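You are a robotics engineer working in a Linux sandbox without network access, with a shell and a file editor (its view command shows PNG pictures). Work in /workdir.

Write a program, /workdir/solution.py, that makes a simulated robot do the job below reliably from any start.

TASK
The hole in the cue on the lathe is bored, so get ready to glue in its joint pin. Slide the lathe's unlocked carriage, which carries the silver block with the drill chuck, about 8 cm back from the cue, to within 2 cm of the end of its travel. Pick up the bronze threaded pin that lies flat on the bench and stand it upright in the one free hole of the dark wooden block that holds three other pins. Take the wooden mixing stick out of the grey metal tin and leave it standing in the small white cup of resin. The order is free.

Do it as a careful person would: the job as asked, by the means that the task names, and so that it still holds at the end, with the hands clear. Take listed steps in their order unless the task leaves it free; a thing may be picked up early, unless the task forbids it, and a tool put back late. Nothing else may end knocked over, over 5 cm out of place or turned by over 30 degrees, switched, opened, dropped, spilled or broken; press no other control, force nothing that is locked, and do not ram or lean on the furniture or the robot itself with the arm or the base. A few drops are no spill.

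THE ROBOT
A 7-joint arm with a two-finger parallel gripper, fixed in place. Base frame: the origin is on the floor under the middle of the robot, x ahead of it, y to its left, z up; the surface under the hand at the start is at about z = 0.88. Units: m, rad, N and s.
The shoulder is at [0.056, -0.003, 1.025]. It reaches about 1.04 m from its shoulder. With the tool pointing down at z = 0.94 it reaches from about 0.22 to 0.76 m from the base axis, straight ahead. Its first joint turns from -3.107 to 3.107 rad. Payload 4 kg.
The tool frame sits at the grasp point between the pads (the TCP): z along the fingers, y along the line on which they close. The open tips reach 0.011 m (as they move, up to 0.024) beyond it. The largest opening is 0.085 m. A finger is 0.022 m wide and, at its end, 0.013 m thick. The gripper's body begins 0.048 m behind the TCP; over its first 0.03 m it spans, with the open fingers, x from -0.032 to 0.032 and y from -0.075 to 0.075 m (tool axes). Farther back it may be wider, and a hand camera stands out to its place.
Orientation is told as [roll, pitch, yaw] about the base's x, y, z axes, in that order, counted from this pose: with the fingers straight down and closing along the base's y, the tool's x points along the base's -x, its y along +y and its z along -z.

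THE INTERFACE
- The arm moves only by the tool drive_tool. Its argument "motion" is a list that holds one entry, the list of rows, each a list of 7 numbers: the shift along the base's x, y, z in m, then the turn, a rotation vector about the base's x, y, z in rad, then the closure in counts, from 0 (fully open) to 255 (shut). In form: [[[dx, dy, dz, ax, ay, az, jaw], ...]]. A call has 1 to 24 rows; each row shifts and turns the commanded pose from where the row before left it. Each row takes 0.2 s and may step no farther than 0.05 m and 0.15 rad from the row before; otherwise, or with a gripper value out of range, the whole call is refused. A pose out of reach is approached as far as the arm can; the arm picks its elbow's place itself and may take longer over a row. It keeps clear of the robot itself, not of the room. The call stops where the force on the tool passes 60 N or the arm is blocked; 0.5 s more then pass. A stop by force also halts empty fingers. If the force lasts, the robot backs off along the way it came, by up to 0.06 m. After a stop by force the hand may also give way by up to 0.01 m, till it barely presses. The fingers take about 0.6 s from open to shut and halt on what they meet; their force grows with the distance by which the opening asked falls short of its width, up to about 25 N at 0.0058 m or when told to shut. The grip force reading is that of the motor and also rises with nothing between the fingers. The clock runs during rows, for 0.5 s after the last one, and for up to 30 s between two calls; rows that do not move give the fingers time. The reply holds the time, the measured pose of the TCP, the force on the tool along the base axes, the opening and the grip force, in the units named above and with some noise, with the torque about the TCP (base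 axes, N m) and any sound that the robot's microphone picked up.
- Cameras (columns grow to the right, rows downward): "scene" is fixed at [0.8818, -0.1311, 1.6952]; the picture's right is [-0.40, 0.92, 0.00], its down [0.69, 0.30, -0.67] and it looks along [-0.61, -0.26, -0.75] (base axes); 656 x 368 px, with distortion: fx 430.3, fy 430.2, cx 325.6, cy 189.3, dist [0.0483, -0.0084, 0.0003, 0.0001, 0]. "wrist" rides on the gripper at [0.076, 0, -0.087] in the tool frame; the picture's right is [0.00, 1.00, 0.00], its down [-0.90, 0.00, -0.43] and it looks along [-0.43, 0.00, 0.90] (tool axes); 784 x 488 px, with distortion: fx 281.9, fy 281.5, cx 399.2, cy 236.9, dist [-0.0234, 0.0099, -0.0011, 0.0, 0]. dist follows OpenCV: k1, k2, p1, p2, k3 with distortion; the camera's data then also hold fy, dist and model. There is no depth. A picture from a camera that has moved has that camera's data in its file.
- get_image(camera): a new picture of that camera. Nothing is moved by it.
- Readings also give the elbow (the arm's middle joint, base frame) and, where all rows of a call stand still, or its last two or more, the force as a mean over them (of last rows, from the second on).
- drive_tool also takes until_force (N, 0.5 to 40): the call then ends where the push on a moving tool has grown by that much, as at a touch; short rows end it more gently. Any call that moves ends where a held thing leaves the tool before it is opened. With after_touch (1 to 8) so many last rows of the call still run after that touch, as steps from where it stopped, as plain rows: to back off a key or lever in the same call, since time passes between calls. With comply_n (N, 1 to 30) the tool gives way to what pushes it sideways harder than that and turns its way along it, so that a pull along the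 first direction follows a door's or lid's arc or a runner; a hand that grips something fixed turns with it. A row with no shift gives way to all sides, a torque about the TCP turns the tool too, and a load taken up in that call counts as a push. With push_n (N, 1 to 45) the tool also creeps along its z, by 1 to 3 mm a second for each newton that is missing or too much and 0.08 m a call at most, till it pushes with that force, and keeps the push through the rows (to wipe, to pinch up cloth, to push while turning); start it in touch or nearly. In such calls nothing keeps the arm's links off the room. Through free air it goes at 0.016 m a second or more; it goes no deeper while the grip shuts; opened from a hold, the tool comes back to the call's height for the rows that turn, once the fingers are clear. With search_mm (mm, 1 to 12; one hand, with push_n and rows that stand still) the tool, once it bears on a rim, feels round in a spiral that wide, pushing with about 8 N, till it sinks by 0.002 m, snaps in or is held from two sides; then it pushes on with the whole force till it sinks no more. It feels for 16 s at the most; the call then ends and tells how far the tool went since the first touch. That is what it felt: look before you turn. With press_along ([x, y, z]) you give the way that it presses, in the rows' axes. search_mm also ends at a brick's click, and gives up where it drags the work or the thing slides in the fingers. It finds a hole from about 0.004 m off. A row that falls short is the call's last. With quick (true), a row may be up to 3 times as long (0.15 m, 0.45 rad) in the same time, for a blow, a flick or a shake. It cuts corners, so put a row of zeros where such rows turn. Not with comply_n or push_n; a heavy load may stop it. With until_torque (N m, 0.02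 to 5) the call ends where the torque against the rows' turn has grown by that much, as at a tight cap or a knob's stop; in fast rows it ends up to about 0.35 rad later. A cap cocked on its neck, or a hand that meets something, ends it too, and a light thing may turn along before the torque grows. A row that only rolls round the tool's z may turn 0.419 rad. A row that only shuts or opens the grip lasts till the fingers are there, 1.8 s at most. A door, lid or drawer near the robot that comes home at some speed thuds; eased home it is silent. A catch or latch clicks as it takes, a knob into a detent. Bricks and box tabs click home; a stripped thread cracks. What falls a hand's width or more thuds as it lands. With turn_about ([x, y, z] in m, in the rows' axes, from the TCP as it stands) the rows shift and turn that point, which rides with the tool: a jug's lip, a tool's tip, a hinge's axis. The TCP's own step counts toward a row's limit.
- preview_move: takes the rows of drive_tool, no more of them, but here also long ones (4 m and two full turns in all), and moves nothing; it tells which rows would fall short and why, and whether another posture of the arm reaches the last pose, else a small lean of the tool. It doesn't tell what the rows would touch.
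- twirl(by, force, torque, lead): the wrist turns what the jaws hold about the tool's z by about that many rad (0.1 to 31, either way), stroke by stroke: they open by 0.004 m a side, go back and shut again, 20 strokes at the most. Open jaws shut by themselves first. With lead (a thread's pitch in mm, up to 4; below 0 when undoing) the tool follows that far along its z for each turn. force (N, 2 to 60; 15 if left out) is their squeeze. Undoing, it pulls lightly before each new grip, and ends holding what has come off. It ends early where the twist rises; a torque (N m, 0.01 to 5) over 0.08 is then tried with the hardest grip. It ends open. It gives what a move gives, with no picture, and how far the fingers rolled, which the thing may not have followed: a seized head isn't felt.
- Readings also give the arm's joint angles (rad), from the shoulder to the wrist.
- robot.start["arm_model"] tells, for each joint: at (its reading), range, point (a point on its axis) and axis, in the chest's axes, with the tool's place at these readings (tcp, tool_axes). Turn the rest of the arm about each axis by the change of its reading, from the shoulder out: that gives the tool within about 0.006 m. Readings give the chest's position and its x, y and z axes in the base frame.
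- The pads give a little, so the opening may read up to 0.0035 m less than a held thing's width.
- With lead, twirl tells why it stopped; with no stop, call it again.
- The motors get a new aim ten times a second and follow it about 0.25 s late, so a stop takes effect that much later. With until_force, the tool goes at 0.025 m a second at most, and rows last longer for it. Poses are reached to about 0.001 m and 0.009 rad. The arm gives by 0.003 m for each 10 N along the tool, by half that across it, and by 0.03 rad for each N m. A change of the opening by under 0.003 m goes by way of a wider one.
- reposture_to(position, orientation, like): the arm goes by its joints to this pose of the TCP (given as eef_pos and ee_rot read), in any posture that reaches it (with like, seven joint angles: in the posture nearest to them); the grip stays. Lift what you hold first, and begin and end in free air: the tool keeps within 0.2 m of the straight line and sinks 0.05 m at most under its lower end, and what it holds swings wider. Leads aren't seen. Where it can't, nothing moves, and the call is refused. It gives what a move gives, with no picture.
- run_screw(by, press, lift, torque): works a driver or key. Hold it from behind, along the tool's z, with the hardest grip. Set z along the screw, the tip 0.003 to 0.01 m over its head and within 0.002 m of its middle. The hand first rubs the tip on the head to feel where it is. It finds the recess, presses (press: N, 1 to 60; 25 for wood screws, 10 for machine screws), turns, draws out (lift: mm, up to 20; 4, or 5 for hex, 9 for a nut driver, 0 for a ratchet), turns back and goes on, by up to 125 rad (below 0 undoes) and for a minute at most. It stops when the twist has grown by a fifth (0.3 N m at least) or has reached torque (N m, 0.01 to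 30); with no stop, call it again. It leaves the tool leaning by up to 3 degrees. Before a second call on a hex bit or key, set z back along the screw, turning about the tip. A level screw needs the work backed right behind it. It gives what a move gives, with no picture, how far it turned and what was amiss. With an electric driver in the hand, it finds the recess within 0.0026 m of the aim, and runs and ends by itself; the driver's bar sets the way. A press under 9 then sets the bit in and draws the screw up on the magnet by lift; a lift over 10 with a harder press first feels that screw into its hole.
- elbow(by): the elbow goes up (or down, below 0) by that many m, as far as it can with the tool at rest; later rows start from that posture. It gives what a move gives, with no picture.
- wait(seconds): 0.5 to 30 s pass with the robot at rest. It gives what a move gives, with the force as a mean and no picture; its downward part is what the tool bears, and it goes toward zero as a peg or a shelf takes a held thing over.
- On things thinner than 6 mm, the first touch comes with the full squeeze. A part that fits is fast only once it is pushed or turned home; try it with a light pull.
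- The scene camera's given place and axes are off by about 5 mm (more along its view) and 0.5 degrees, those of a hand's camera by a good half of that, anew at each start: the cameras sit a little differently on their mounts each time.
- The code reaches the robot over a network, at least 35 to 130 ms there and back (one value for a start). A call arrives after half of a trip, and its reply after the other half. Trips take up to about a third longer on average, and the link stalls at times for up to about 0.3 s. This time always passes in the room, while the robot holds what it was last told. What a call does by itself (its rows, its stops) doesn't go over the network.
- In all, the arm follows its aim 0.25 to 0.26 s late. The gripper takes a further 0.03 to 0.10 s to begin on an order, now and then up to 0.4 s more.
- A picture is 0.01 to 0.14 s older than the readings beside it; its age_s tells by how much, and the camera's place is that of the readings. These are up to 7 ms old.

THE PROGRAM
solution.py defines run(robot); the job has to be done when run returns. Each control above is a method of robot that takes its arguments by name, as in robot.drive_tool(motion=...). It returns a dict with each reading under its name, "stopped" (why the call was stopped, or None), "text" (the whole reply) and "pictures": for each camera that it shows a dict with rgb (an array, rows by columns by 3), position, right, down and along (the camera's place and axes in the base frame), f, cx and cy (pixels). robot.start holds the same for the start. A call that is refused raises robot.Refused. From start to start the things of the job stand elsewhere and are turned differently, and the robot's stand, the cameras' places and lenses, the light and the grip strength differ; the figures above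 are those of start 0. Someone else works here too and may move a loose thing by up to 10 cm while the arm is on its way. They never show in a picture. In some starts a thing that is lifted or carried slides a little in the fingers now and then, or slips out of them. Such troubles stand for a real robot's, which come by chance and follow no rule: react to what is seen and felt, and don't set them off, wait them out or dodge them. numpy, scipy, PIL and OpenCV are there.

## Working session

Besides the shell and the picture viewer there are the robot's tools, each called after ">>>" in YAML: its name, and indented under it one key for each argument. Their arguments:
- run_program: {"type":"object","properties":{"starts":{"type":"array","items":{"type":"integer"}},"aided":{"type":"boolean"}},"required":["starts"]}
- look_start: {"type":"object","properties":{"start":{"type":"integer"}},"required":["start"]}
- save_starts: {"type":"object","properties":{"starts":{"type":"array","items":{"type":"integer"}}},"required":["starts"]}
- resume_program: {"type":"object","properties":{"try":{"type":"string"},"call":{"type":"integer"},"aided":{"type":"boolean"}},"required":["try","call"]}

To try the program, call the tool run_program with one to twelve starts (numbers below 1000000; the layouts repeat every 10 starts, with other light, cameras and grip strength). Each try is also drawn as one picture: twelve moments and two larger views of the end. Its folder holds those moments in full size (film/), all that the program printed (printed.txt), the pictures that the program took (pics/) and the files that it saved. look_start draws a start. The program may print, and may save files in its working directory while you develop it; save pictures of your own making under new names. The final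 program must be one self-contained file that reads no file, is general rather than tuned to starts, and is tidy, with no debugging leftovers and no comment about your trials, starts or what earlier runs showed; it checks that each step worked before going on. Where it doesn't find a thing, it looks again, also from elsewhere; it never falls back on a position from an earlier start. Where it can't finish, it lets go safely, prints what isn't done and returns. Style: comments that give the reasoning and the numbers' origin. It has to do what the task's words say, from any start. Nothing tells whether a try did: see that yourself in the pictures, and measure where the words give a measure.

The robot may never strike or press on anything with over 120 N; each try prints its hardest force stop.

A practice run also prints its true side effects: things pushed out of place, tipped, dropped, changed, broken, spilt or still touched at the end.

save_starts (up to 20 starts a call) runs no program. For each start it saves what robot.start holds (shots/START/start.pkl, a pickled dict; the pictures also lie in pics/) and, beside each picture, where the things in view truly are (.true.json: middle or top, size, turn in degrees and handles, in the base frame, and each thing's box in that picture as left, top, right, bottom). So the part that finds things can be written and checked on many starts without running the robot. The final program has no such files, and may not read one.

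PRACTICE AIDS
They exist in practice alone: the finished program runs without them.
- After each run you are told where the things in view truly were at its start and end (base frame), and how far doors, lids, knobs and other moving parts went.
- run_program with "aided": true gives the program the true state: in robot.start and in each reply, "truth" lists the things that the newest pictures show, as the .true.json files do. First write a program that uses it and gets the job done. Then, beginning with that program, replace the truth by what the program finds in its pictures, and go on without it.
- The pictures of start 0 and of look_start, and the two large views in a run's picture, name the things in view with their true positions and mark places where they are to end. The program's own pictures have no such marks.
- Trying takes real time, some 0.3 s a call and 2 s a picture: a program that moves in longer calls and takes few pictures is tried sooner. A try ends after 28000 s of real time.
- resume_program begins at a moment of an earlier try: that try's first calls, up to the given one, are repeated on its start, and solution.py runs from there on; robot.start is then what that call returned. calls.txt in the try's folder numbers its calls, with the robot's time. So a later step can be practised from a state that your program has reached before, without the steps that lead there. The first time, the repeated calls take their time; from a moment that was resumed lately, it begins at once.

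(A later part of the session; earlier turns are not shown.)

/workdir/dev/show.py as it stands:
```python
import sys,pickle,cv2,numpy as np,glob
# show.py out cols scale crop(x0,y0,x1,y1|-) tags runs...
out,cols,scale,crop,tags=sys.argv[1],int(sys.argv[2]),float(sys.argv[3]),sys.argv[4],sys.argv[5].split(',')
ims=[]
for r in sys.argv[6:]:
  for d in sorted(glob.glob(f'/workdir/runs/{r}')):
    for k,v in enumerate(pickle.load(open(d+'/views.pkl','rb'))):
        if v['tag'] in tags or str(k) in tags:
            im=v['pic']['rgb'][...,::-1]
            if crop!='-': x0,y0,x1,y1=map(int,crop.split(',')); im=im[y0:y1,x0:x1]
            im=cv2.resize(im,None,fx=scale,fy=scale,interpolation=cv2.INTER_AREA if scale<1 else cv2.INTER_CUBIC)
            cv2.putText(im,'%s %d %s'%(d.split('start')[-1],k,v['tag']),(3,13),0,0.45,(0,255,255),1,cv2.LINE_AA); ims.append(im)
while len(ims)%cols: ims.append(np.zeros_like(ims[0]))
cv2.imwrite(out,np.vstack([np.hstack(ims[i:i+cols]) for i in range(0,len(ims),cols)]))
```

>>> run_program:
  starts: [104730,215841,326952,437063,7774,8885,9996,871407,982518,93629]

```text
start 104730: the program ran to its end; ended at 298 s after 160 calls; force stops 0; side effects: none; picture: runs/028_start104730/film.png
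truly, at the start (base frame, m): lathe carriage middle [0.668, -0.419, 0.966], slid to 0.08 (shut 0.0, open 0.11); bronze joint pin middle [-0.01, -0.388, 0.885], turned 0.0 degrees; free hole of the pin block top [0.189, -0.41, 0.887], turned -90.0 degrees; wooden mixing stick middle [0.28, -0.632, 0.953], turned 0.0 degrees; mixing cup middle [0.211, -0.504, 0.905], turned -130.0 degrees; steel joint pin middle [0.111, -0.41, 0.926], turned -90.0 degrees; steel joint pin middle [0.137, -0.41, 0.926], turned -90.0 degrees; brass joint pin middle [0.163, -0.41, 0.926], turned -90.0 degrees; drilled pin block middle [0.15, -0.41, 0.894], turned -90.0 degrees; felt buffing pad middle [-0.01, -0.58, 0.902], turned -90.0 degrees; cork sanding block middle [0.12, -0.59, 0.893], turned -15.0 degrees; wax tin lid middle [-0.11, -0.69, 0.905], turned -90.0 degrees; tin of cue wax middle [-0.11, -0.69, 0.892], turned -90.0 degrees
truly, at the end (base frame, m): lathe carriage middle [0.589, -0.419, 0.966], slid to 0.0007 (shut 0.0, open 0.11); bronze joint pin middle [0.188, -0.411, 0.926], turned -50.0 degrees; free hole of the pin block top [0.189, -0.41, 0.887], turned -90.0 degrees; wooden mixing stick middle [0.219, -0.532, 0.94], turned 17.0 degrees; mixing cup middle [0.211, -0.504, 0.905], turned -129.0 degrees; steel joint pin middle [0.111, -0.41, 0.926], turned -90.0 degrees; steel joint pin middle [0.137, -0.41, 0.926], turned -90.0 degrees; brass joint pin middle [0.163, -0.41, 0.926], turned -90.0 degrees; drilled pin block middle [0.15, -0.41, 0.894], turned -90.0 degrees; cork sanding block middle [0.12, -0.59, 0.893], turned -15.0 degrees; felt buffing pad middle [-0.01, -0.58, 0.902], turned -90.0 degrees; tin of mixing sticks middle [0.28, -0.61, 0.915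], turned -90.0 degrees; wax tin lid middle [-0.11, -0.69, 0.905], turned -90.0 degrees; tin of cue wax middle [-0.11, -0.69, 0.892], turned -90.0 degrees; clamp jaw middle [0.475, -0.422, 1.02], turned to -0.3 degrees (shut -25.0, open 20.0); clamp jaw middle [0.479, -0.506, 1.012], turned to -0.9 degrees (shut -23.0, open 20.0)
truly, parts that move: lathe carriage slides from 0 (shut) to 110 (open) mm: 80 at the start, 0 to 80 on the way, 0.7 at the end; clamp jaw turns from -25 (shut) to 20 (open) degrees: -0.3 at the start, -0.3 to -0.2 on the way, -0.2 at the end; clamp jaw turns from -23 (shut) to 20 (open) degrees: -0.9 at the start, -0.9 to -0.9 on the way, -0.9 at the end; clamp jaw turns from -25 (shut) to 20 (open) degrees: -0.3 at the start, -0.3 to -0.3 on the way, -0.3 at the end; readout on-off button slides from 0 (shut) to 2 (open) mm: -0 at the start, -0 to -0 on the way, -0 at the end; readout unit button slides from 0 (shut) to 2 (open) mm: -0 at the start, -0 to -0 on the way, -0 at the end; readout zero button slides from 0 (shut) to 2 (open) mm: -0 at the start, -0 to -0 on the way, -0 at the end; three-wing lock knob turns from 0 (shut) to 120 (open) degrees: 0 at the start, 0 to 0 on the way, 0 at the end
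Done: the pin in its hole.
Done: the carriage slid back.
Done: the stick in the resin.

start 215841: the program ran to its end; ended at 403 s after 193 calls; force stops 0; side effects: none; picture: runs/028_start215841/film.png
truly, at the start (base frame, m): lathe carriage middle [0.556, 0.106, 0.966], slid to 0.08 (shut 0.0, open 0.11); bronze joint pin middle [0.055, -0.352, 0.885], turned 45.0 degrees; free hole of the pin block top [0.212, -0.227, 0.887], turned -45.0 degrees; wooden mixing stick middle [0.433, -0.32, 0.953], turned 45.0 degrees; mixing cup middle [-0.002, -0.431, 0.905], turned 140.0 degrees; tin of mixing sticks middle [0.417, -0.304, 0.915], turned -45.0 degrees; clamp jaw middle [0.54, -0.033, 1.012], turned to -0.9 degrees (shut -23.0, open 20.0); spring clamp middle [0.54, -0.034, 0.992], turned -112.0 degrees; clamp jaw middle [0.478, 0.023, 1.02], turned to -0.3 degrees (shut -25.0, open 20.0); chest catch middle [0.657, -0.374, 1.131], turned to 0.0 degrees (shut 0.0, open 80.0); wooden shim middle [0.549, -0.008, 1.0], turned -45.0 degrees; spring clamp middle [0.478, 0.022, 0.995], turned -118.0 degrees; brass joint pin middle [0.193, -0.245, 0.926], turned -45.0 degrees; readout zero button middle [0.484, 0.046, 1.017], slid to -0.0 (shut 0.0, open 0.002); readout unit button middle [0.478, 0.053, 1.017], slid to -0.0 (shut 0.0, open 0.002); readout on-off button middle [0.471, 0.059, 1.017], slid to -0.0 (shut 0.0, open 0.002)
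truly, at the end (base frame, m): lathe carriage middle [0.5, 0.049, 0.966], slid to 0.0003 (shut 0.0, open 0.11); bronze joint pin middle [0.211, -0.227, 0.926], turned -90.0 degrees; free hole of the pin block top [0.211, -0.227, 0.887], turned -45.0 degrees; wooden mixing stick middle [-0.009, -0.459, 0.94], turned -15.0 degrees; mixing cup middle [-0.002, -0.431, 0.905], turned 140.0 degrees; steel joint pin middle [0.156, -0.282, 0.926], turned -45.0 degrees; steel joint pin middle [0.175, -0.264, 0.926], turned -45.0 degrees; brass joint pin middle [0.193, -0.245, 0.926], turned -45.0 degrees; drilled pin block middle [0.184, -0.254, 0.894], turned -45.0 degrees; felt buffing pad middle [0.191, -0.488, 0.902], turned -45.0 degrees; cork sanding block middle [0.29, -0.403, 0.893], turned 30.0 degrees; wax tin lid middle [0.198, -0.636, 0.905], turned -45.0 degrees; paper towel middle [0.064, -0.717, 0.886]; tin of cue wax middle [0.198, -0.636, 0.892], turned -45.0 degrees
truly, parts that move: lathe carriage slides from 0 (shut) to 110 (open) mm: 80 at the start, 0 to 80 on the way, 0.3 at the end; clamp jaw turns from -23 (shut) to 20 (open) degrees: -0.9 at the start, -0.9 to -0.9 on the way, -0.9 at the end; clamp jaw turns from -25 (shut) to 20 (open) degrees: -0.3 at the start, -0.3 to -0.2 on the way, -0.2 at the end; chest catch turns from 0 (shut) to 80 (open) degrees: 0 at the start, 0 to 0 on the way, 0 at the end; readout zero button slides from 0 (shut) to 2 (open) mm: -0 at the start, -0 to -0 on the way, -0 at the end; readout unit button slides from 0 (shut) to 2 (open) mm: -0 at the start, -0 to -0 on the way, -0 at the end; readout on-off button slides from 0 (shut) to 2 (open) mm: -0 at the start, -0 to -0 on the way, -0 at the end; three-wing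 lock knob turns from 0 (shut) to 120 (open) degrees: 0 at the start, 0 to 0 on the way, 0 at the end
Done: the pin in its hole.
Done: the carriage slid back.
Done: the stick in the resin.

start 326952: the program ran to its end; ended at 297 s after 152 calls; force stops 0; side effects: none; picture: runs/028_start326952/film.png
truly, at the start (base frame, m): lathe carriage middle [0.419, 0.568, 0.966], slid to 0.08 (shut 0.0, open 0.11); bronze joint pin middle [0.388, -0.11, 0.885], turned 90.0 degrees; free hole of the pin block top [0.41, 0.089, 0.887], turned 0.0 degrees; wooden mixing stick middle [0.632, 0.18, 0.953], turned 90.0 degrees; mixing cup middle [0.283, -0.112, 0.905], turned 170.0 degrees; clamp jaw middle [0.422, 0.454, 1.02], turned to -0.3 degrees (shut -25.0, open 20.0); spring clamp middle [0.422, 0.454, 0.995], turned -73.0 degrees; three-wing lock knob middle [0.434, 0.534, 1.091], turned to 0.0 degrees (shut 0.0, open 120.0); carriage thumbscrew middle [0.375, 0.545, 1.024], turned to 90.0 degrees (shut 0.0, open 120.0); cross feed wheel middle [0.29, 0.546, 0.96], turned to -0.0 degrees (shut 0.0, open 1440.0); cross slide middle [0.426, 0.538, 1.032], slid to -0.0 (shut 0.0, open 0.008); clamp jaw middle [0.506, 0.458, 1.012], turned to -0.9 degrees (shut -23.0, open 20.0); wooden shim middle [0.494, 0.482, 1.0], turned 0.0 degrees; spring clamp middle [0.506, 0.457, 0.992], turned -67.0 degrees; brass joint pin middle [0.41, 0.063, 0.926], turned 0.0 degrees; drill chuck middle [0.435, 0.596, 1.056], slid to 0.0 (shut 0.0, open 0.04)
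truly, at the end (base frame, m): lathe carriage middle [0.419, 0.488, 0.966], slid to 0.0005 (shut 0.0, open 0.11); bronze joint pin middle [0.41, 0.089, 0.926], turned 41.0 degrees; free hole of the pin block top [0.41, 0.089, 0.887], turned 0.0 degrees; wooden mixing stick middle [0.267, -0.139, 0.94], turned -32.0 degrees; mixing cup middle [0.283, -0.114, 0.905], turned 171.0 degrees; steel joint pin middle [0.41, 0.011, 0.926], turned 0.0 degrees; steel joint pin middle [0.41, 0.037, 0.926], turned 0.0 degrees; brass joint pin middle [0.41, 0.063, 0.926], turned 0.0 degrees; drilled pin block middle [0.41, 0.05, 0.894], turned 0.0 degrees; felt buffing pad middle [0.58, -0.11, 0.902], turned 0.0 degrees
truly, parts that move: lathe carriage slides from 0 (shut) to 110 (open) mm: 80 at the start, 0 to 80.1 on the way, 0.5 at the end; clamp jaw turns from -25 (shut) to 20 (open) degrees: -0.3 at the start, -0.3 to -0.2 on the way, -0.2 at the end; three-wing lock knob turns from 0 (shut) to 120 (open) degrees: 0 at the start, 0 to 0 on the way, 0 at the end; carriage thumbscrew turns from 0 (shut) to 120 (open) degrees: 90 at the start, 90 to 90 on the way, 90 at the end; cross feed wheel turns from 0 (shut) to 1440 (open) degrees: -0 at the start, -0 to -0 on the way, -0 at the end; cross slide slides from 0 (shut) to 8 (open) mm: -0 at the start, -0 to -0 on the way, -0 at the end; clamp jaw turns from -23 (shut) to 20 (open) degrees: -0.9 at the start, -0.9 to -0.9 on the way, -0.9 at the end; drill chuck slides from 0 (shut) to 40 (open) mm: 0 at the start, 0 to 0 on the way, 0 at the end
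Done: the pin in its hole.
Done: the carriage slid back.
Done: the stick in the resin.

start 437063: the program ran to its end; ended at 313 s after 165 calls; force stops 0; side effects: none; picture: runs/028_start437063/film.png
truly, at the start (base frame, m): lathe carriage middle [0.768, 0.177, 0.966], slid to 0.08 (shut 0.0, open 0.11); bronze joint pin middle [0.267, -0.281, 0.885], turned 45.0 degrees; free hole of the pin block top [0.424, -0.156, 0.887], turned -45.0 degrees; wooden mixing stick middle [0.645, -0.249, 0.953], turned 45.0 degrees; mixing cup middle [0.218, -0.363, 0.905], turned -9.0 degrees; brass joint pin middle [0.405, -0.174, 0.926], turned -45.0 degrees; steel joint pin middle [0.387, -0.193, 0.926], turned -45.0 degrees; clamp jaw middle [0.69, 0.093, 1.02], turned to -0.3 degrees (shut -25.0, open 20.0); spring clamp middle [0.69, 0.093, 0.995], turned -118.0 degrees; steel joint pin middle [0.368, -0.211, 0.926], turned -45.0 degrees; drilled pin block middle [0.396, -0.184, 0.894], turned -45.0 degrees; cross feed wheel middle [0.662, 0.252, 0.96], turned to -0.0 degrees (shut 0.0, open 1440.0); carriage thumbscrew middle [0.721, 0.191, 1.024], turned to 90.0 degrees (shut 0.0, open 120.0); three-wing lock knob middle [0.755, 0.142, 1.091], turned to 0.0 degrees (shut 0.0, open 120.0); clamp jaw middle [0.752, 0.037, 1.012], turned to -0.9 degrees (shut -23.0, open 20.0); cross slide middle [0.752, 0.15, 1.032], slid to -0.0 (shut 0.0, open 0.008)
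truly, at the end (base frame, m): lathe carriage middle [0.713, 0.122, 0.966], slid to 0.0022 (shut 0.0, open 0.11); bronze joint pin middle [0.424, -0.156, 0.926], turned -9.0 degrees; free hole of the pin block top [0.423, -0.156, 0.887], turned -45.0 degrees; wooden mixing stick middle [0.244, -0.38, 0.94], turned 59.0 degrees; mixing cup middle [0.219, -0.365, 0.905], turned -9.0 degrees; steel joint pin middle [0.368, -0.211, 0.926], turned -45.0 degrees; felt buffing pad middle [0.403, -0.417, 0.902], turned -45.0 degrees; steel joint pin middle [0.387, -0.193, 0.926], turned -45.0 degrees; brass joint pin middle [0.405, -0.174, 0.926], turned -45.0 degrees; drilled pin block middle [0.396, -0.183, 0.894], turned -45.0 degrees; paper towel middle [0.277, -0.646, 0.886]; wax tin lid middle [0.41, -0.566, 0.905], turned -45.0 degrees; tin of cue wax middle [0.41, -0.566, 0.892], turned -45.0 degrees; cork sanding block middle [0.502, -0.332, 0.893], turned 30.0 degrees
truly, parts that move: lathe carriage slides from 0 (shut) to 110 (open) mm: 80 at the start, 0 to 80 on the way, 2.2 at the end; clamp jaw turns from -25 (shut) to 20 (open) degrees: -0.3 at the start, -0.3 to -0.2 on the way, -0.2 at the end; cross feed wheel turns from 0 (shut) to 1440 (open) degrees: -0 at the start, -0 to -0 on the way, -0 at the end; carriage thumbscrew turns from 0 (shut) to 120 (open) degrees: 90 at the start, 90 to 90 on the way, 90 at the end; three-wing lock knob turns from 0 (shut) to 120 (open) degrees: 0 at the start, 0 to 0 on the way, 0 at the end; clamp jaw turns from -23 (shut) to 20 (open) degrees: -0.9 at the start, -0.9 to -0.9 on the way, -0.9 at the end; cross slide slides from 0 (shut) to 8 (open) mm: -0 at the start, -0 to -0 on the way, -0 at the end; readout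 on-off button slides from 0 (shut) to 2 (open) mm: -0 at the start, -0 to -0 on the way, -0 at the end
Done: the pin in its hole.
Done: the carriage slid back.
Done: the stick in the resin.

start 7774: the program ran to its end; ended at 317 s after 173 calls; force stops 0; side effects: none; picture: runs/028_start7774/film.png
truly, at the start (base frame, m): lathe carriage middle [0.768, 0.177, 0.966], slid to 0.08 (shut 0.0, open 0.11); bronze joint pin middle [0.267, -0.281, 0.885], turned 45.0 degrees; free hole of the pin block top [0.424, -0.156, 0.887], turned -45.0 degrees; wooden mixing stick middle [0.645, -0.249, 0.953], turned 45.0 degrees; mixing cup middle [0.356, -0.334, 0.905], turned -175.0 degrees; steel joint pin middle [0.368, -0.211, 0.926], turned -45.0 degrees; steel joint pin middle [0.387, -0.193, 0.926], turned -45.0 degrees; brass joint pin middle [0.405, -0.174, 0.926], turned -45.0 degrees; drilled pin block middle [0.396, -0.184, 0.894], turned -45.0 degrees; felt buffing pad middle [0.403, -0.417, 0.902], turned -45.0 degrees; cork sanding block middle [0.502, -0.332, 0.893], turned 30.0 degrees; tin of mixing sticks middle [0.629, -0.233, 0.915], turned -45.0 degrees; wax tin lid middle [0.41, -0.566, 0.905], turned -45.0 degrees; tin of cue wax middle [0.41, -0.566, 0.892], turned -45.0 degrees
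truly, at the end (base frame, m): lathe carriage middle [0.712, 0.12, 0.966], slid to 0.0002 (shut 0.0, open 0.11); bronze joint pin middle [0.425, -0.155, 0.926], turned 0.0 degrees; free hole of the pin block top [0.425, -0.155, 0.887], turned -45.0 degrees; wooden mixing stick middle [0.382, -0.35, 0.94], turned 59.0 degrees; mixing cup middle [0.357, -0.335, 0.905], turned -174.0 degrees; steel joint pin middle [0.369, -0.21, 0.926], turned -45.0 degrees; felt buffing pad middle [0.403, -0.417, 0.902], turned -45.0 degrees; steel joint pin middle [0.388, -0.192, 0.926], turned -45.0 degrees; brass joint pin middle [0.406, -0.174, 0.926], turned -45.0 degrees; drilled pin block middle [0.397, -0.183, 0.894], turned -45.0 degrees; cork sanding block middle [0.502, -0.332, 0.893], turned 30.0 degrees; wax tin lid middle [0.41, -0.566, 0.905], turned -45.0 degrees; tin of cue wax middle [0.41, -0.566, 0.892], turned -45.0 degrees; paper towel middle [0.277, -0.646, 0.886]; tin of mixing sticks middle [0.629, -0.233, 0.915], turned -45.0 degrees
truly, parts that move: lathe carriage slides from 0 (shut) to 110 (open) mm: 80 at the start, 0 to 80 on the way, 0.2 at the end; clamp jaw turns from -25 (shut) to 20 (open) degrees: -0.3 at the start, -0.3 to -0.2 on the way, -0.2 at the end; clamp jaw turns from -23 (shut) to 20 (open) degrees: -0.9 at the start, -0.9 to -0.9 on the way, -0.9 at the end; readout zero button slides from 0 (shut) to 2 (open) mm: -0 at the start, -0 to -0 on the way, -0 at the end; readout unit button slides from 0 (shut) to 2 (open) mm: -0 at the start, -0 to -0 on the way, -0 at the end; readout on-off button slides from 0 (shut) to 2 (open) mm: -0 at the start, -0 to -0 on the way, -0 at the end; three-wing lock knob turns from 0 (shut) to 120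 (open) degrees: 0 at the start, 0 to 0 on the way, 0 at the end; carriage thumbscrew turns from 0 (shut) to 120 (open) degrees: 90 at the start, 90 to 90 on the way, 90 at the end
Done: the pin in its hole.
Done: the carriage slid back.
Done: the stick in the resin.

start 8885: the program ran to its end; ended at 422 s after 197 calls; force stops 0; side effects: none; picture: runs/028_start8885/film.png
truly, at the start (base frame, m): lathe carriage middle [0.556, 0.106, 0.966], slid to 0.08 (shut 0.0, open 0.11); bronze joint pin middle [0.055, -0.352, 0.885], turned 45.0 degrees; free hole of the pin block top [0.212, -0.227, 0.887], turned -45.0 degrees; wooden mixing stick middle [0.433, -0.32, 0.953], turned 45.0 degrees; mixing cup middle [0.058, -0.273, 0.905], turned -40.0 degrees; clamp jaw middle [0.478, 0.023, 1.02], turned to -0.3 degrees (shut -25.0, open 20.0); readout unit button middle [0.478, 0.053, 1.017], slid to -0.0 (shut 0.0, open 0.002); readout zero button middle [0.484, 0.046, 1.017], slid to -0.0 (shut 0.0, open 0.002); readout on-off button middle [0.471, 0.059, 1.017], slid to -0.0 (shut 0.0, open 0.002); three-wing lock knob middle [0.543, 0.071, 1.091], turned to 0.0 degrees (shut 0.0, open 120.0); spring clamp middle [0.478, 0.022, 0.995], turned -118.0 degrees; clamp jaw middle [0.54, -0.033, 1.012], turned to -0.9 degrees (shut -23.0, open 20.0); spring clamp middle [0.54, -0.034, 0.992], turned -112.0 degrees; wooden shim middle [0.549, -0.008, 1.0], turned -45.0 degrees; cross slide middle [0.54, 0.079, 1.032], slid to -0.0 (shut 0.0, open 0.008); carriage thumbscrew middle [0.509, 0.12, 1.024], turned to 90.0 degrees (shut 0.0, open 120.0)
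truly, at the end (base frame, m): lathe carriage middle [0.5, 0.05, 0.966], slid to 0.0009 (shut 0.0, open 0.11); bronze joint pin middle [0.211, -0.226, 0.926], turned -89.0 degrees; free hole of the pin block top [0.211, -0.227, 0.887], turned -45.0 degrees; wooden mixing stick middle [0.088, -0.273, 0.94], turned 90.0 degrees; mixing cup middle [0.058, -0.273, 0.905], turned -42.0 degrees; steel joint pin middle [0.156, -0.282, 0.926], turned -45.0 degrees; steel joint pin middle [0.175, -0.264, 0.926], turned -45.0 degrees; brass joint pin middle [0.193, -0.245, 0.926], turned -45.0 degrees; drilled pin block middle [0.184, -0.254, 0.894], turned -45.0 degrees; felt buffing pad middle [0.191, -0.488, 0.902], turned -45.0 degrees; cork sanding block middle [0.29, -0.403, 0.893], turned 30.0 degrees
truly, parts that move: lathe carriage slides from 0 (shut) to 110 (open) mm: 80 at the start, 0.2 to 80.1 on the way, 0.9 at the end; clamp jaw turns from -25 (shut) to 20 (open) degrees: -0.3 at the start, -0.3 to -0.2 on the way, -0.2 at the end; readout unit button slides from 0 (shut) to 2 (open) mm: -0 at the start, -0 to -0 on the way, -0 at the end; readout zero button slides from 0 (shut) to 2 (open) mm: -0 at the start, -0 to -0 on the way, -0 at the end; readout on-off button slides from 0 (shut) to 2 (open) mm: -0 at the start, -0 to -0 on the way, -0 at the end; three-wing lock knob turns from 0 (shut) to 120 (open) degrees: 0 at the start, 0 to 0 on the way, 0 at the end; clamp jaw turns from -23 (shut) to 20 (open) degrees: -0.9 at the start, -0.9 to -0.9 on the way, -0.9 at the end; cross slide slides from 0 (shut) to 8 (open) mm: -0 at the start, -0 to -0 on the way, -0 at the end
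Done: the pin in its hole.
Done: the carriage slid back.
Done: the stick in the resin.

start 9996: the program ran to its end; ended at 312 s after 154 calls; force stops 0; side effects: none; picture: runs/028_start9996/film.png
truly, at the start (base frame, m): lathe carriage middle [0.469, 0.718, 0.966], slid to 0.08 (shut 0.0, open 0.11); bronze joint pin middle [0.438, 0.04, 0.885], turned 90.0 degrees; free hole of the pin block top [0.46, 0.239, 0.887], turned 0.0 degrees; wooden mixing stick middle [0.682, 0.33, 0.953], turned 90.0 degrees; mixing cup middle [0.332, 0.009, 0.905], turned 0.0 degrees; brass joint pin middle [0.46, 0.213, 0.926], turned 0.0 degrees; steel joint pin middle [0.46, 0.187, 0.926], turned 0.0 degrees; steel joint pin middle [0.46, 0.161, 0.926], turned 0.0 degrees; drilled pin block middle [0.46, 0.2, 0.894], turned 0.0 degrees; cork sanding block middle [0.64, 0.17, 0.893], turned 75.0 degrees; tin of mixing sticks middle [0.66, 0.33, 0.915], turned 0.0 degrees; clamp jaw middle [0.472, 0.604, 1.02], turned to -0.3 degrees (shut -25.0, open 20.0); spring clamp middle [0.472, 0.604, 0.995], turned -73.0 degrees; readout on-off button middle [0.442, 0.625, 1.017], slid to -0.0 (shut 0.0, open 0.002); readout unit button middle [0.451, 0.625, 1.017], slid to -0.0 (shut 0.0, open 0.002); readout zero button middle [0.46, 0.625, 1.017], slid to -0.0 (shut 0.0, open 0.002)
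truly, at the end (base frame, m): lathe carriage middle [0.469, 0.639, 0.966], slid to 0.0015 (shut 0.0, open 0.11); bronze joint pin middle [0.46, 0.239, 0.926], turned 39.0 degrees; free hole of the pin block top [0.46, 0.239, 0.887], turned 0.0 degrees; wooden mixing stick middle [0.33, 0.039, 0.94], turned -176.0 degrees; mixing cup middle [0.332, 0.01, 0.905], turned 1.0 degrees; steel joint pin middle [0.46, 0.161, 0.926], turned 0.0 degrees; steel joint pin middle [0.46, 0.187, 0.926], turned 0.0 degrees; brass joint pin middle [0.46, 0.213, 0.926], turned 0.0 degrees; drilled pin block middle [0.46, 0.2, 0.894], turned 0.0 degrees; felt buffing pad middle [0.63, 0.04, 0.902], turned 0.0 degrees; cork sanding block middle [0.64, 0.17, 0.893], turned 75.0 degrees; paper towel middle [0.702, -0.211, 0.886]
truly, parts that move: lathe carriage slides from 0 (shut) to 110 (open) mm: 80 at the start, 0.1 to 80.2 on the way, 1.5 at the end; clamp jaw turns from -25 (shut) to 20 (open) degrees: -0.3 at the start, -0.3 to -0.3 on the way, -0.3 at the end; readout on-off button slides from 0 (shut) to 2 (open) mm: -0 at the start, -0 to -0 on the way, -0 at the end; readout unit button slides from 0 (shut) to 2 (open) mm: -0 at the start, -0 to -0 on the way, -0 at the end; readout zero button slides from 0 (shut) to 2 (open) mm: -0 at the start, -0 to -0 on the way, -0 at the end; clamp jaw turns from -25 (shut) to 20 (open) degrees: -0.3 at the start, -0.3 to -0.2 on the way, -0.2 at the end; clamp jaw turns from -23 (shut) to 20 (open) degrees: -0.9 at the start, -0.9 to -0.9 on the way, -0.9 at the end; three-wing lock knob turns from 0 (shut) to 120 (open) degrees: 0 at the start, 0 to 0 on the way, 0 at the end
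Done: the pin in its hole.
Done: the carriage slid back.
Done: the stick in the resin.

start 871407: the program ran to its end; ended at 290 s after 152 calls; force stops 0; side effects: none; picture: runs/028_start871407/film.png
truly, at the start (base frame, m): lathe carriage middle [0.768, 0.177, 0.966], slid to 0.08 (shut 0.0, open 0.11); bronze joint pin middle [0.267, -0.281, 0.885], turned 45.0 degrees; free hole of the pin block top [0.424, -0.156, 0.887], turned -45.0 degrees; wooden mixing stick middle [0.645, -0.249, 0.953], turned 45.0 degrees; mixing cup middle [0.499, -0.177, 0.905], turned 49.0 degrees; brass joint pin middle [0.405, -0.174, 0.926], turned -45.0 degrees; steel joint pin middle [0.387, -0.193, 0.926], turned -45.0 degrees; steel joint pin middle [0.368, -0.211, 0.926], turned -45.0 degrees; drilled pin block middle [0.396, -0.184, 0.894], turned -45.0 degrees; clamp jaw middle [0.69, 0.093, 1.02], turned to -0.3 degrees (shut -25.0, open 20.0); spring clamp middle [0.69, 0.093, 0.995], turned -118.0 degrees; clamp jaw middle [0.752, 0.037, 1.012], turned to -0.9 degrees (shut -23.0, open 20.0); three-wing lock knob middle [0.755, 0.142, 1.091], turned to 0.0 degrees (shut 0.0, open 120.0); spring clamp middle [0.752, 0.037, 0.992], turned -112.0 degrees; tin of mixing sticks middle [0.629, -0.233, 0.915], turned -45.0 degrees; wooden shim middle [0.761, 0.063, 1.0], turned -45.0 degrees
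truly, at the end (base frame, m): lathe carriage middle [0.712, 0.12, 0.966], slid to 0.0002 (shut 0.0, open 0.11); bronze joint pin middle [0.423, -0.157, 0.926], turned 0.0 degrees; free hole of the pin block top [0.423, -0.156, 0.887], turned -45.0 degrees; wooden mixing stick middle [0.527, -0.184, 0.94], turned 77.0 degrees; mixing cup middle [0.498, -0.177, 0.905], turned 49.0 degrees; steel joint pin middle [0.387, -0.193, 0.926], turned -45.0 degrees; steel joint pin middle [0.368, -0.211, 0.926], turned -45.0 degrees; brass joint pin middle [0.405, -0.175, 0.926], turned -45.0 degrees; drilled pin block middle [0.396, -0.184, 0.894], turned -45.0 degrees; cork sanding block middle [0.502, -0.332, 0.893], turned 30.0 degrees; felt buffing pad middle [0.403, -0.417, 0.902], turned -45.0 degrees; tin of mixing sticks middle [0.629, -0.233, 0.915], turned -45.0 degrees; clamp jaw middle [0.634, 0.037, 1.02], turned to -0.3 degrees (shut -25.0, open 20.0); spring clamp middle [0.634, 0.037, 0.996], turned -118.0 degrees; clamp jaw middle [0.696, -0.019, 1.012], turned to -0.9 degrees (shut -23.0, open 20.0); spring clamp middle [0.696, -0.02, 0.992], turned -112.0 degrees
truly, parts that move: lathe carriage slides from 0 (shut) to 110 (open) mm: 80 at the start, 0 to 80.1 on the way, 0.2 at the end; clamp jaw turns from -25 (shut) to 20 (open) degrees: -0.3 at the start, -0.3 to -0.2 on the way, -0.2 at the end; clamp jaw turns from -23 (shut) to 20 (open) degrees: -0.9 at the start, -0.9 to -0.9 on the way, -0.9 at the end; three-wing lock knob turns from 0 (shut) to 120 (open) degrees: 0 at the start, 0 to 0 on the way, 0 at the end; readout zero button slides from 0 (shut) to 2 (open) mm: -0 at the start, -0 to -0 on the way, -0 at the end; readout unit button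 slides from 0 (shut) to 2 (open) mm: -0 at the start, -0 to -0 on the way, -0 at the end; readout on-off button slides from 0 (shut) to 2 (open) mm: -0 at the start, -0 to -0 on the way, -0 at the end; carriage thumbscrew turns from 0 (shut) to 120 (open) degrees: 90 at the start, 90 to 90 on the way, 90 at the end
Done: the pin in its hole.
Done: the carriage slid back.
Done: the stick in the resin.

start 982518: the program ran to its end; ended at 304 s after 153 calls; force stops 0; side effects: none; picture: runs/028_start982518/film.png
truly, at the start (base frame, m): lathe carriage middle [0.419, 0.568, 0.966], slid to 0.08 (shut 0.0, open 0.11); bronze joint pin middle [0.388, -0.11, 0.885], turned 90.0 degrees; free hole of the pin block top [0.41, 0.089, 0.887], turned 0.0 degrees; wooden mixing stick middle [0.632, 0.18, 0.953], turned 90.0 degrees; mixing cup middle [0.306, -0.005, 0.905], turned -140.0 degrees; brass joint pin middle [0.41, 0.063, 0.926], turned 0.0 degrees; steel joint pin middle [0.41, 0.037, 0.926], turned 0.0 degrees; steel joint pin middle [0.41, 0.011, 0.926], turned 0.0 degrees; drilled pin block middle [0.41, 0.05, 0.894], turned 0.0 degrees; cork sanding block middle [0.59, 0.02, 0.893], turned 75.0 degrees; tin of mixing sticks middle [0.61, 0.18, 0.915], turned 0.0 degrees; felt buffing pad middle [0.58, -0.11, 0.902], turned 0.0 degrees; clamp jaw middle [0.422, 0.454, 1.02], turned to -0.3 degrees (shut -25.0, open 20.0); spring clamp middle [0.422, 0.454, 0.995], turned -73.0 degrees; readout on-off button middle [0.392, 0.475, 1.017], slid to -0.0 (shut 0.0, open 0.002); readout unit button middle [0.401, 0.475, 1.017], slid to -0.0 (shut 0.0, open 0.002)
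truly, at the end (base frame, m): lathe carriage middle [0.419, 0.488, 0.966], slid to 0.0003 (shut 0.0, open 0.11); bronze joint pin middle [0.41, 0.088, 0.926], turned 40.0 degrees; free hole of the pin block top [0.41, 0.089, 0.887], turned 0.0 degrees; wooden mixing stick middle [0.306, 0.026, 0.94], turned 180.0 degrees; mixing cup middle [0.306, -0.004, 0.905], turned -140.0 degrees; steel joint pin middle [0.41, 0.011, 0.926], turned 0.0 degrees; steel joint pin middle [0.41, 0.037, 0.926], turned 0.0 degrees; brass joint pin middle [0.41, 0.063, 0.926], turned 0.0 degrees; drilled pin block middle [0.41, 0.05, 0.894], turned 0.0 degrees; felt buffing pad middle [0.58, -0.11, 0.902], turned 0.0 degrees; cork sanding block middle [0.59, 0.02, 0.893], turned 75.0 degrees
truly, parts that move: lathe carriage slides from 0 (shut) to 110 (open) mm: 80 at the start, 0 to 80 on the way, 0.3 at the end; clamp jaw turns from -25 (shut) to 20 (open) degrees: -0.3 at the start, -0.3 to -0.3 on the way, -0.3 at the end; readout on-off button slides from 0 (shut) to 2 (open) mm: -0 at the start, -0 to -0 on the way, -0 at the end; readout unit button slides from 0 (shut) to 2 (open) mm: -0 at the start, -0 to -0 on the way, -0 at the end; clamp jaw turns from -25 (shut) to 20 (open) degrees: -0.3 at the start, -0.3 to -0.2 on the way, -0.2 at the end; clamp jaw turns from -23 (shut) to 20 (open) degrees: -0.9 at the start, -0.9 to -0.9 on the way, -0.9 at the end; chest catch turns from 0 (shut) to 80 (open) degrees: 0 at the start, 0 to 0 on the way, 0 at the end; readout zero button slides from 0 (shut) to 2 (open) mm: -0 at the start, -0 to -0 on the way, -0 at the end
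Done: the pin in its hole.
Done: the carriage slid back.
Done: the stick in the resin.

start 93629: the program ran to its end; ended at 322 s after 171 calls; force stops 0; side effects: none; picture: runs/028_start93629/film.png
truly, at the start (base frame, m): lathe carriage middle [0.519, 0.668, 0.966], slid to 0.08 (shut 0.0, open 0.11); bronze joint pin middle [0.488, -0.01, 0.885], turned 90.0 degrees; free hole of the pin block top [0.51, 0.189, 0.887], turned 0.0 degrees; wooden mixing stick middle [0.732, 0.28, 0.953], turned 90.0 degrees; mixing cup middle [0.397, -0.07, 0.905], turned 34.0 degrees; brass joint pin middle [0.51, 0.163, 0.926], turned 0.0 degrees; steel joint pin middle [0.51, 0.137, 0.926], turned 0.0 degrees; steel joint pin middle [0.51, 0.111, 0.926], turned 0.0 degrees; drilled pin block middle [0.51, 0.15, 0.894], turned 0.0 degrees; readout on-off button middle [0.492, 0.575, 1.017], slid to -0.0 (shut 0.0, open 0.002); clamp jaw middle [0.522, 0.554, 1.02], turned to -0.3 degrees (shut -25.0, open 20.0); readout unit button middle [0.501, 0.575, 1.017], slid to -0.0 (shut 0.0, open 0.002); spring clamp middle [0.522, 0.554, 0.995], turned -73.0 degrees; cross feed wheel middle [0.39, 0.646, 0.96], turned to -0.0 degrees (shut 0.0, open 1440.0)
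truly, at the end (base frame, m): lathe carriage middle [0.519, 0.588, 0.966], slid to 0.0001 (shut 0.0, open 0.11); bronze joint pin middle [0.51, 0.189, 0.926], turned 40.0 degrees; free hole of the pin block top [0.51, 0.189, 0.887], turned 0.0 degrees; wooden mixing stick middle [0.418, -0.05, 0.94], turned 131.0 degrees; mixing cup middle [0.397, -0.07, 0.905], turned 34.0 degrees; steel joint pin middle [0.51, 0.111, 0.926], turned 0.0 degrees; steel joint pin middle [0.51, 0.137, 0.926], turned 0.0 degrees; brass joint pin middle [0.51, 0.163, 0.926], turned 0.0 degrees; drilled pin block middle [0.51, 0.15, 0.894], turned 0.0 degrees; felt buffing pad middle [0.68, -0.01, 0.902], turned 0.0 degrees
truly, parts that move: lathe carriage slides from 0 (shut) to 110 (open) mm: 80 at the start, 0 to 80 on the way, 0.1 at the end; readout on-off button slides from 0 (shut) to 2 (open) mm: -0 at the start, -0 to -0 on the way, -0 at the end; clamp jaw turns from -25 (shut) to 20 (open) degrees: -0.3 at the start, -0.3 to -0.3 on the way, -0.3 at the end; readout unit button slides from 0 (shut) to 2 (open) mm: -0 at the start, -0 to -0 on the way, -0 at the end; cross feed wheel turns from 0 (shut) to 1440 (open) degrees: -0 at the start, -0 to -0 on the way, -0 at the end; clamp jaw turns from -25 (shut) to 20 (open) degrees: -0.3 at the start, -0.3 to -0.2 on the way, -0.2 at the end; three-wing lock knob turns from 0 (shut) to 120 (open) degrees: 0 at the start, 0 to 0 on the way, 0 at the end; clamp jaw turns from -23 (shut) to 20 (open) degrees: -0.9 at the start, -0.9 to -0.9 on the way, -0.9 at the end
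Done: the pin in its hole.
Done: the carriage slid back.
Done: the stick in the resin.
```

```bash
cd /workdir; for s in 215841 8885; do echo == $s; cut -c1-130 runs/028_start$s/log.txt | head -42; done; for d in runs/028*; do echo $d taps $(sed -n '/insert_pin check/,/pin block c/p' $d/log.txt | grep -c " stop ") $(grep "^end" $d/log.txt) $(grep -c SOUND $d/log.txt) $(grep -m1 "in hand" $d/log.txt | cut -c6-); done
```

```text
== 215841
  #9 carriage S 1.43 0.88 0.70 [0.546 0.083] 45
  #9 pin block S 0.51 0.48 0.42 [ 0.452 -0.108] 134
  #9 resin cup S 0.95 0.50 0.48 [-0.002 -0.43 ] 0
  #9 tin S 0.95 0.58 0.56 [ 0.419 -0.304] 0
     stick 1.06 [ 0.433 -0.319  0.953] [-44.  11.  -1.]
  #11 carriage c 1.53 0.81 0.81 [0.546 0.084] 45
  #13 pin block c 0.57 0.49 0.48 [ 0.492 -0.087] 45
  #15 pin block c 0.57 0.43 0.43 [ 0.464 -0.045] 44
  #17 pin block c 0.58 0.49 0.48 [ 0.466 -0.046] 45
  #19 pin block c 0.58 0.51 0.50 [ 0.493 -0.087] 44
  #21 pin block c 0.59 0.45 0.44 [ 0.464 -0.045] 44
  #23 pin block c 0.57 0.48 0.47 [ 0.465 -0.046] 45
  #25 pin block c 0.93 0.79 0.44 [ 0.184 -0.254] 45
  #25 bronze pin S 0.57 0.21 0.21 [ 0.056 -0.352] -46
  #26 bronze pin c 1.34 0.52 0.47 [ 0.055 -0.351] -44
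     plan pick up the bronze pin 0.96
  #27 pick_off_bench check 1.66 [-0.  -0.6  0. ] 1.66
     stop  stopped in row 8: the  short [-0.1  0.4 -3.9] w 0.0247 F [ 0.4 -0.3 -0.1]
     grasp bronze pin 0.0094 angle 60 tilt -30
  #29 in hand 1.16 foot along/across/y -0.6 -0.2 0.2 turn 0.3
  #29 insert_pin check 1.41 [ 0.3 -0.   0. ] 1.36
     stop  stopped in row 16: the short [ 0.5  0.1 -5.7] w 0.0094 F [-0.7 -1.1  1.2]
  #31 pin block c 1.08 0.73 0.58 [ 0.184 -0.255] 45
  #33 carriage c 1.52 0.79 0.75 [0.546 0.083] 45
     stop  stopped in row 19: the short [-20.9 -21.2  -0.2] w 0.0570 F [1.  0.8 0.5]
  #35 carriage c 1.50 0.90 0.89 [0.489 0.027] 45
  #37 resin cup c 0.97 0.22 0.17 [-0.002 -0.43 ] 0
  #39 tin c 1.02 0.41 0.29 [ 0.418 -0.305] 0
     stick 1.10 [ 0.433 -0.319  0.951] [-47.  11.   2.]
  #40 pick_from_pot check 1.11 [-0.2 -0.2 -0.1] 1.15
     grasp stick 0.0121 angle 50 tilt 39
  #42 in hand 0.77 foot along/across/y -0.0 -1.1 0.5 turn 0.5
  #42 place_stick check 1.05 [-0.7 -0.1  0. ] 1.05
     stop  stopped in row 13: the short [  2.1   7.7 -13.7] w 0.0121 F [ 0.3 -0.2  0.3]
  #44 resin cup c 0.88 0.23 0.18 [-0.001 -0.43 ] 0
     stick 1.19 [-0.009 -0.459  0.941] [-105.   39.    2.]
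end t 402.8 cpu 115 MB 293
== 8885
  #9 carriage S 1.26 0.91 0.87 [0.546 0.082] 43
  #9 pin block S 0.53 0.52 0.48 [ 0.451 -0.109] 136
  #9 resin cup S 0.80 0.57 0.51 [ 0.057 -0.272] 0
  #9 tin S 0.92 0.61 0.56 [ 0.418 -0.304] 0
     stick 1.09 [ 0.432 -0.319  0.952] [-48.  12.   5.]
  #11 carriage c 1.54 0.81 0.76 [0.546 0.083] 45
  #13 pin block c 0.65 0.62 0.57 [ 0.482 -0.097] 44
  #15 pin block c 0.60 0.50 0.48 [0.403 0.017] 44
  #17 pin block c 0.50 0.45 0.41 [0.352 0.044] 46
  #19 pin block c 0.64 0.60 0.58 [ 0.481 -0.098] 44
  #21 pin block c 0.60 0.48 0.46 [0.403 0.017] 45
  #23 pin block c 0.48 0.35 0.33 [0.362 0.054] 45
  #25 pin block c 0.97 0.74 0.62 [ 0.184 -0.255] 45
  #25 bronze pin S 0.83 0.22 0.19 [ 0.055 -0.352] -45
  #26 bronze pin c 1.34 0.30 0.19 [ 0.055 -0.351] -45
  #27 pick_off_bench check 1.80 [-0.6 -0.3  0. ] 1.80
     stop  stopped in row 8: the  short [-0.2  0.7 -4. ] w 0.0246 F [-0.3  0.6 -0.1]
     grasp bronze pin 0.0092 angle 60 tilt -30
  #29 in hand 1.14 foot along/across/y -1.9 -0.6 -0.1 turn 0.8
  #29 insert_pin check 1.62 [-0.4  0.5  0. ] 1.61
     stop  stopped in row 16: the short [ 0.6  0.3 -6.8] w 0.0092 F [0.  0.4 0.9]
     stop  out of reach short [ -1.8   1.4 155.1] w 0.0851 F [-0.4 -0.6 -1.2]
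  #31 pin block c 1.11 0.76 0.66 [ 0.183 -0.254] 45
  #33 carriage c 1.52 0.80 0.79 [0.546 0.083] 45
     stop  stopped in row 19: the short [-20.6 -20.7   0.3] w 0.0569 F [-1.  -1.1 -0.5]
  #35 carriage c 1.43 0.95 0.91 [0.49  0.028] 45
  #37 resin cup c 0.97 0.34 0.29 [ 0.058 -0.273] 0
  #39 tin c 1.01 0.27 0.25 [ 0.418 -0.305] 0
     stick 1.19 [ 0.432 -0.319  0.952] [-48.  12.   3.]
  #40 pick_from_pot check 1.21 [-0.1 -0.2 -0.2] 1.25
     grasp stick 0.0121 angle 50 tilt 38
  #42 in hand 0.71 foot along/across/y -0.2 9.0 0.2 turn -4.4
  #42 place_stick check 1.07 [ 0.2 -0.1  0. ] 1.08
     stop  stopped in row 10: the short [-12.1   0.9 -17.4] w 0.0121 F [0.2 0.3 0.3]
  #44 resin cup c 0.87 0.31 0.28 [ 0.058 -0.273] 0
     stick 1.19 [ 0.087 -0.273  0.94 ] [-0. 37.  4.]
end t 422.0 cpu 111 MB 295
runs/028_start104730 taps 1 end t 298.3 cpu 88 MB 277 0 in hand 1.29 foot along/across/y -1.7 -0.2 0.2 turn 0.2
runs/028_start215841 taps 1 end t 402.8 cpu 115 MB 293 0 in hand 1.16 foot along/across/y -0.6 -0.2 0.2 turn 0.3
runs/028_start326952 taps 1 end t 296.8 cpu 80 MB 272 0 in hand 1.29 foot along/across/y 0.9 0.2 -0.2 turn -0.3
runs/028_start437063 taps 2 end t 312.6 cpu 89 MB 270 0 in hand 1.14 foot along/across/y 0.2 -0.0 -1.0 turn 0.0
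runs/028_start7774 taps 4 end t 317.3 cpu 85 MB 272 0 in hand 1.13 foot along/across/y -0.9 1.3 1.0 turn -1.7
runs/028_start871407 taps 1 end t 290.0 cpu 88 MB 272 0 in hand 1.24 foot along/across/y -0.2 0.1 0.6 turn -0.1
runs/028_start8885 taps 2 end t 422.0 cpu 111 MB 295 0 in hand 1.14 foot along/across/y -1.9 -0.6 -0.1 turn 0.8
runs/028_start93629 taps 5 end t 322.2 cpu 87 MB 277 0 in hand 1.27 foot along/across/y -0.2 -0.6 0.8 turn 0.8
runs/028_start982518 taps 1 end t 303.9 cpu 87 MB 272 0 in hand 1.31 foot along/across/y -1.0 -0.5 -0.0 turn 0.6
runs/028_start9996 taps 1 end t 312.2 cpu 86 MB 272 0 in hand 1.28 foot along/across/y -0.7 -0.3 0.0 turn 0.4
```

```bash
cd /workdir && grep -c reposture runs/02[0-8]*/calls.txt | sed 's|runs/||; s|/calls.txt||' | awk -F: '$2>1' | tr '\n' ' '; echo; grep -H "out of reach" runs/02[0-8]*/log.txt | cut -c1-130; grep -n -B12 -A2 reposture runs/028_start8885/calls.txt | tail -16 | cut -c1-170; python dev/show.py dev/z.png 3 0.55 - survey 028_start8885
```

```text
020_start40:2 020_start49:5 021_start343:2 021_start444:3 022_start50:2 024_start54:2 024_start56:4 024_start58:2 025_start61:2 027_start548174:3 028_start104730:2 028_start437063:2 028_start871407:2 028_start8885:3 028_start982518:2 
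runs/020_start49/log.txt:     stop  out of reach short [  3.8  -0.8 123.9] w 0.0846 F [0.1 0.  0.2]
runs/020_start49/log.txt:     stop  out of reach short [  1.8  -0.9 110.8] w 0.0846 F [0.  0.3 0.7]
runs/024_start56/log.txt:     stop  out of reach short [ 34.7 114.   33.3] w 0.0851 F [ 0.1  0.1 -0.2]
runs/024_start56/log.txt:SETBACK a move stopped: out of reach t 186.0 w 0.0851 p [-0.006  0.415  1.227]
runs/024_start56/log.txt:     stop  out of reach short [ 32.  113.3  38.4] w 0.0852 F [ 0.   1.2 -0.8]
runs/024_start56/log.txt:SETBACK a move stopped: out of reach t 419.9 w 0.0852 p [-0.003  0.416  1.222]
runs/024_start56/log.txt:     stop  out of reach short [ 33.  121.1  38.3] w 0.0850 F [-0.7  0.2  0.4]
runs/024_start56/log.txt:SETBACK a move stopped: out of reach t 634.4 w 0.085 p [-0.004  0.408  1.222]
runs/028_start8885/log.txt:     stop  out of reach short [ -1.8   1.4 155.1] w 0.0851 F [-0.4 -0.6 -1.2]
--
131-131 307.1 s drive_tool
132-132 308.0 s elbow
133-133 309.0 s drive_tool
134-134 312.8 s drive_tool
135-135 313.8 s drive_tool
136-136 314.6 s drive_tool
137-137 316.3 s drive_tool
138-138 320.6 s drive_tool
139-139 321.4 s drive_tool
140-140 322.6 s drive_tool
141-141 324.6 s drive_tool
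142-142 325.9 s drive_tool
143:143 330.6 s reposture_to
144-144 334.4 s drive_tool
145-145 335.5 s wait
```

View /workdir/dev/z.png

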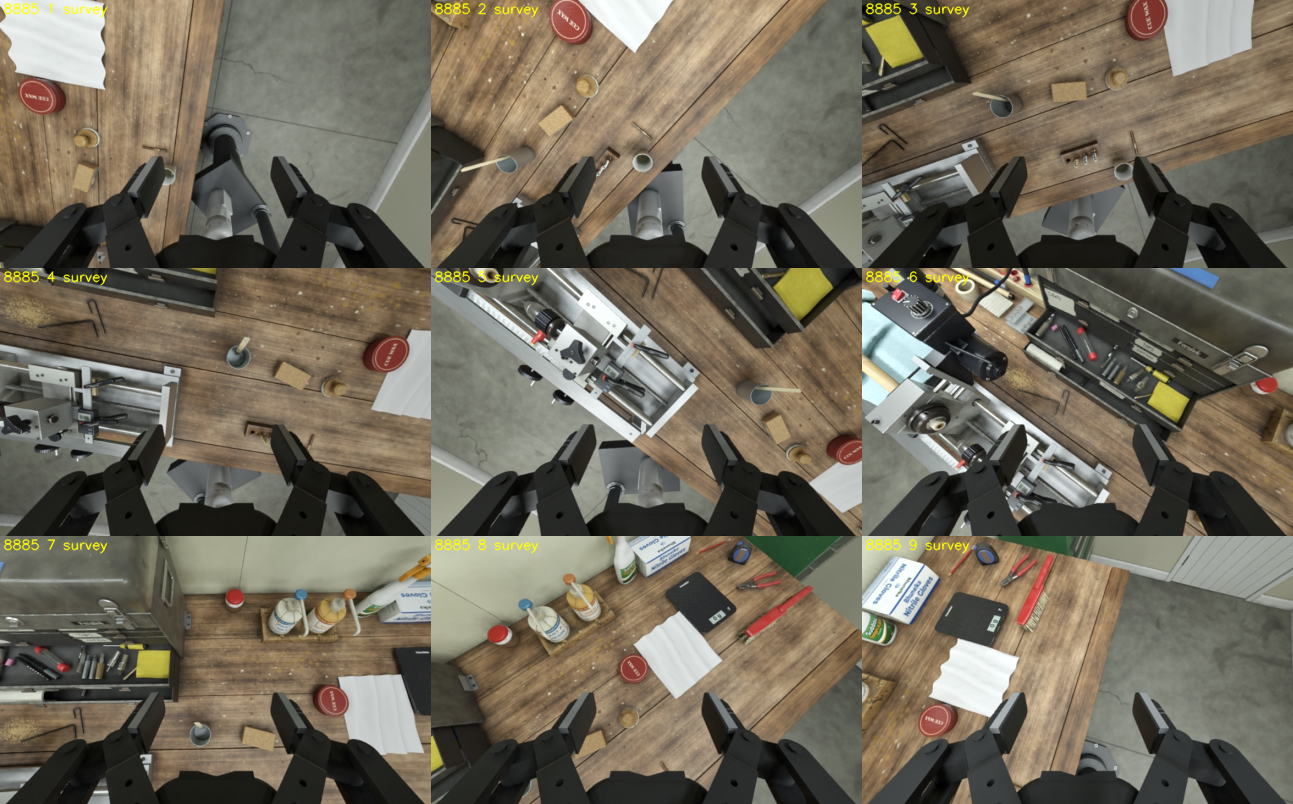

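```bash
cd /workdir && for k in "pin block" "resin cup" "tin" "bronze pin" "carriage"; do echo "$k close-up best scores:"; cat runs/02[14-8]*/log.txt | grep "#[0-9]* $k c " | sed "s/.*$k c //" | awk '{printf "%.1f\n",$1-0.05}' | sort | uniq -c | awk '{printf "%s:%s ",$2,$1}'; echo; done; cat runs/02[14-8]*/log.txt | grep "pin block c " | sed "s/.*pin block c //" | awk '$1>0.6 && $1<0.97{printf "%s ",$1}'; echo; for k in "pin block" "resin cup" "tin" "bronze pin" "carriage"; do echo -n "$k survey: "; cat runs/028*/log.txt | grep "$k S " | sed "s/.*$k S //" | awk '{printf "%s/%s ",$1,$2}'; echo; done
```

```text
pin block close-up best scores:
0.4:1 0.5:9 0.6:2 0.7:1 0.8:5 0.9:28 1.0:24 1.1:16 1.2:2 
resin cup close-up best scores:
0.7:2 0.8:17 0.9:38 1.0:15 
tin close-up best scores:
0.9:2 1.0:28 1.1:11 
bronze pin close-up best scores:
0.3:1 0.4:2 0.5:5 0.6:1 0.7:1 0.8:7 1.1:1 1.2:1 1.3:10 1.4:20 1.5:3 1.7:1 
carriage close-up best scores:
1.3:3 1.4:35 1.5:41 1.6:5 
0.94 0.95 0.94 0.94 0.88 0.92 0.94 0.96 0.96 0.92 0.91 0.91 0.91 0.92 0.89 0.90 0.92 0.93 0.78 0.95 0.93 0.94 0.87 0.81 0.65 0.64 0.94 0.95 
pin block survey: 0.83/0.46 0.51/0.48 1.02/0.51 0.73/0.37 0.69/0.43 0.64/0.45 0.53/0.52 0.68/0.50 0.97/0.46 0.67/0.45 
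resin cup survey: 1.00/0.66 0.95/0.50 0.86/0.52 0.94/0.54 0.97/0.66 0.90/0.61 0.80/0.57 0.91/0.56 1.01/0.59 1.02/0.56 
tin survey: 1.01/0.59 0.95/0.58 0.85/0.55 0.92/0.54 0.89/0.54 0.87/0.56 0.92/0.61 0.95/0.65 0.95/0.61 0.96/0.56 
bronze pin survey: 0.97/0.35 0.57/0.21 0.85/0.35 0.67/0.40 0.59/0.07 0.64/0.00 0.83/0.22 0.77/0.07 0.95/0.49 0.83/0.39 
carriage survey: 1.42/0.96 1.43/0.88 1.36/1.12 1.20/1.14 1.31/0.74 1.28/0.79 1.26/0.91 1.23/0.81 1.33/1.19 1.04/0.90 
```

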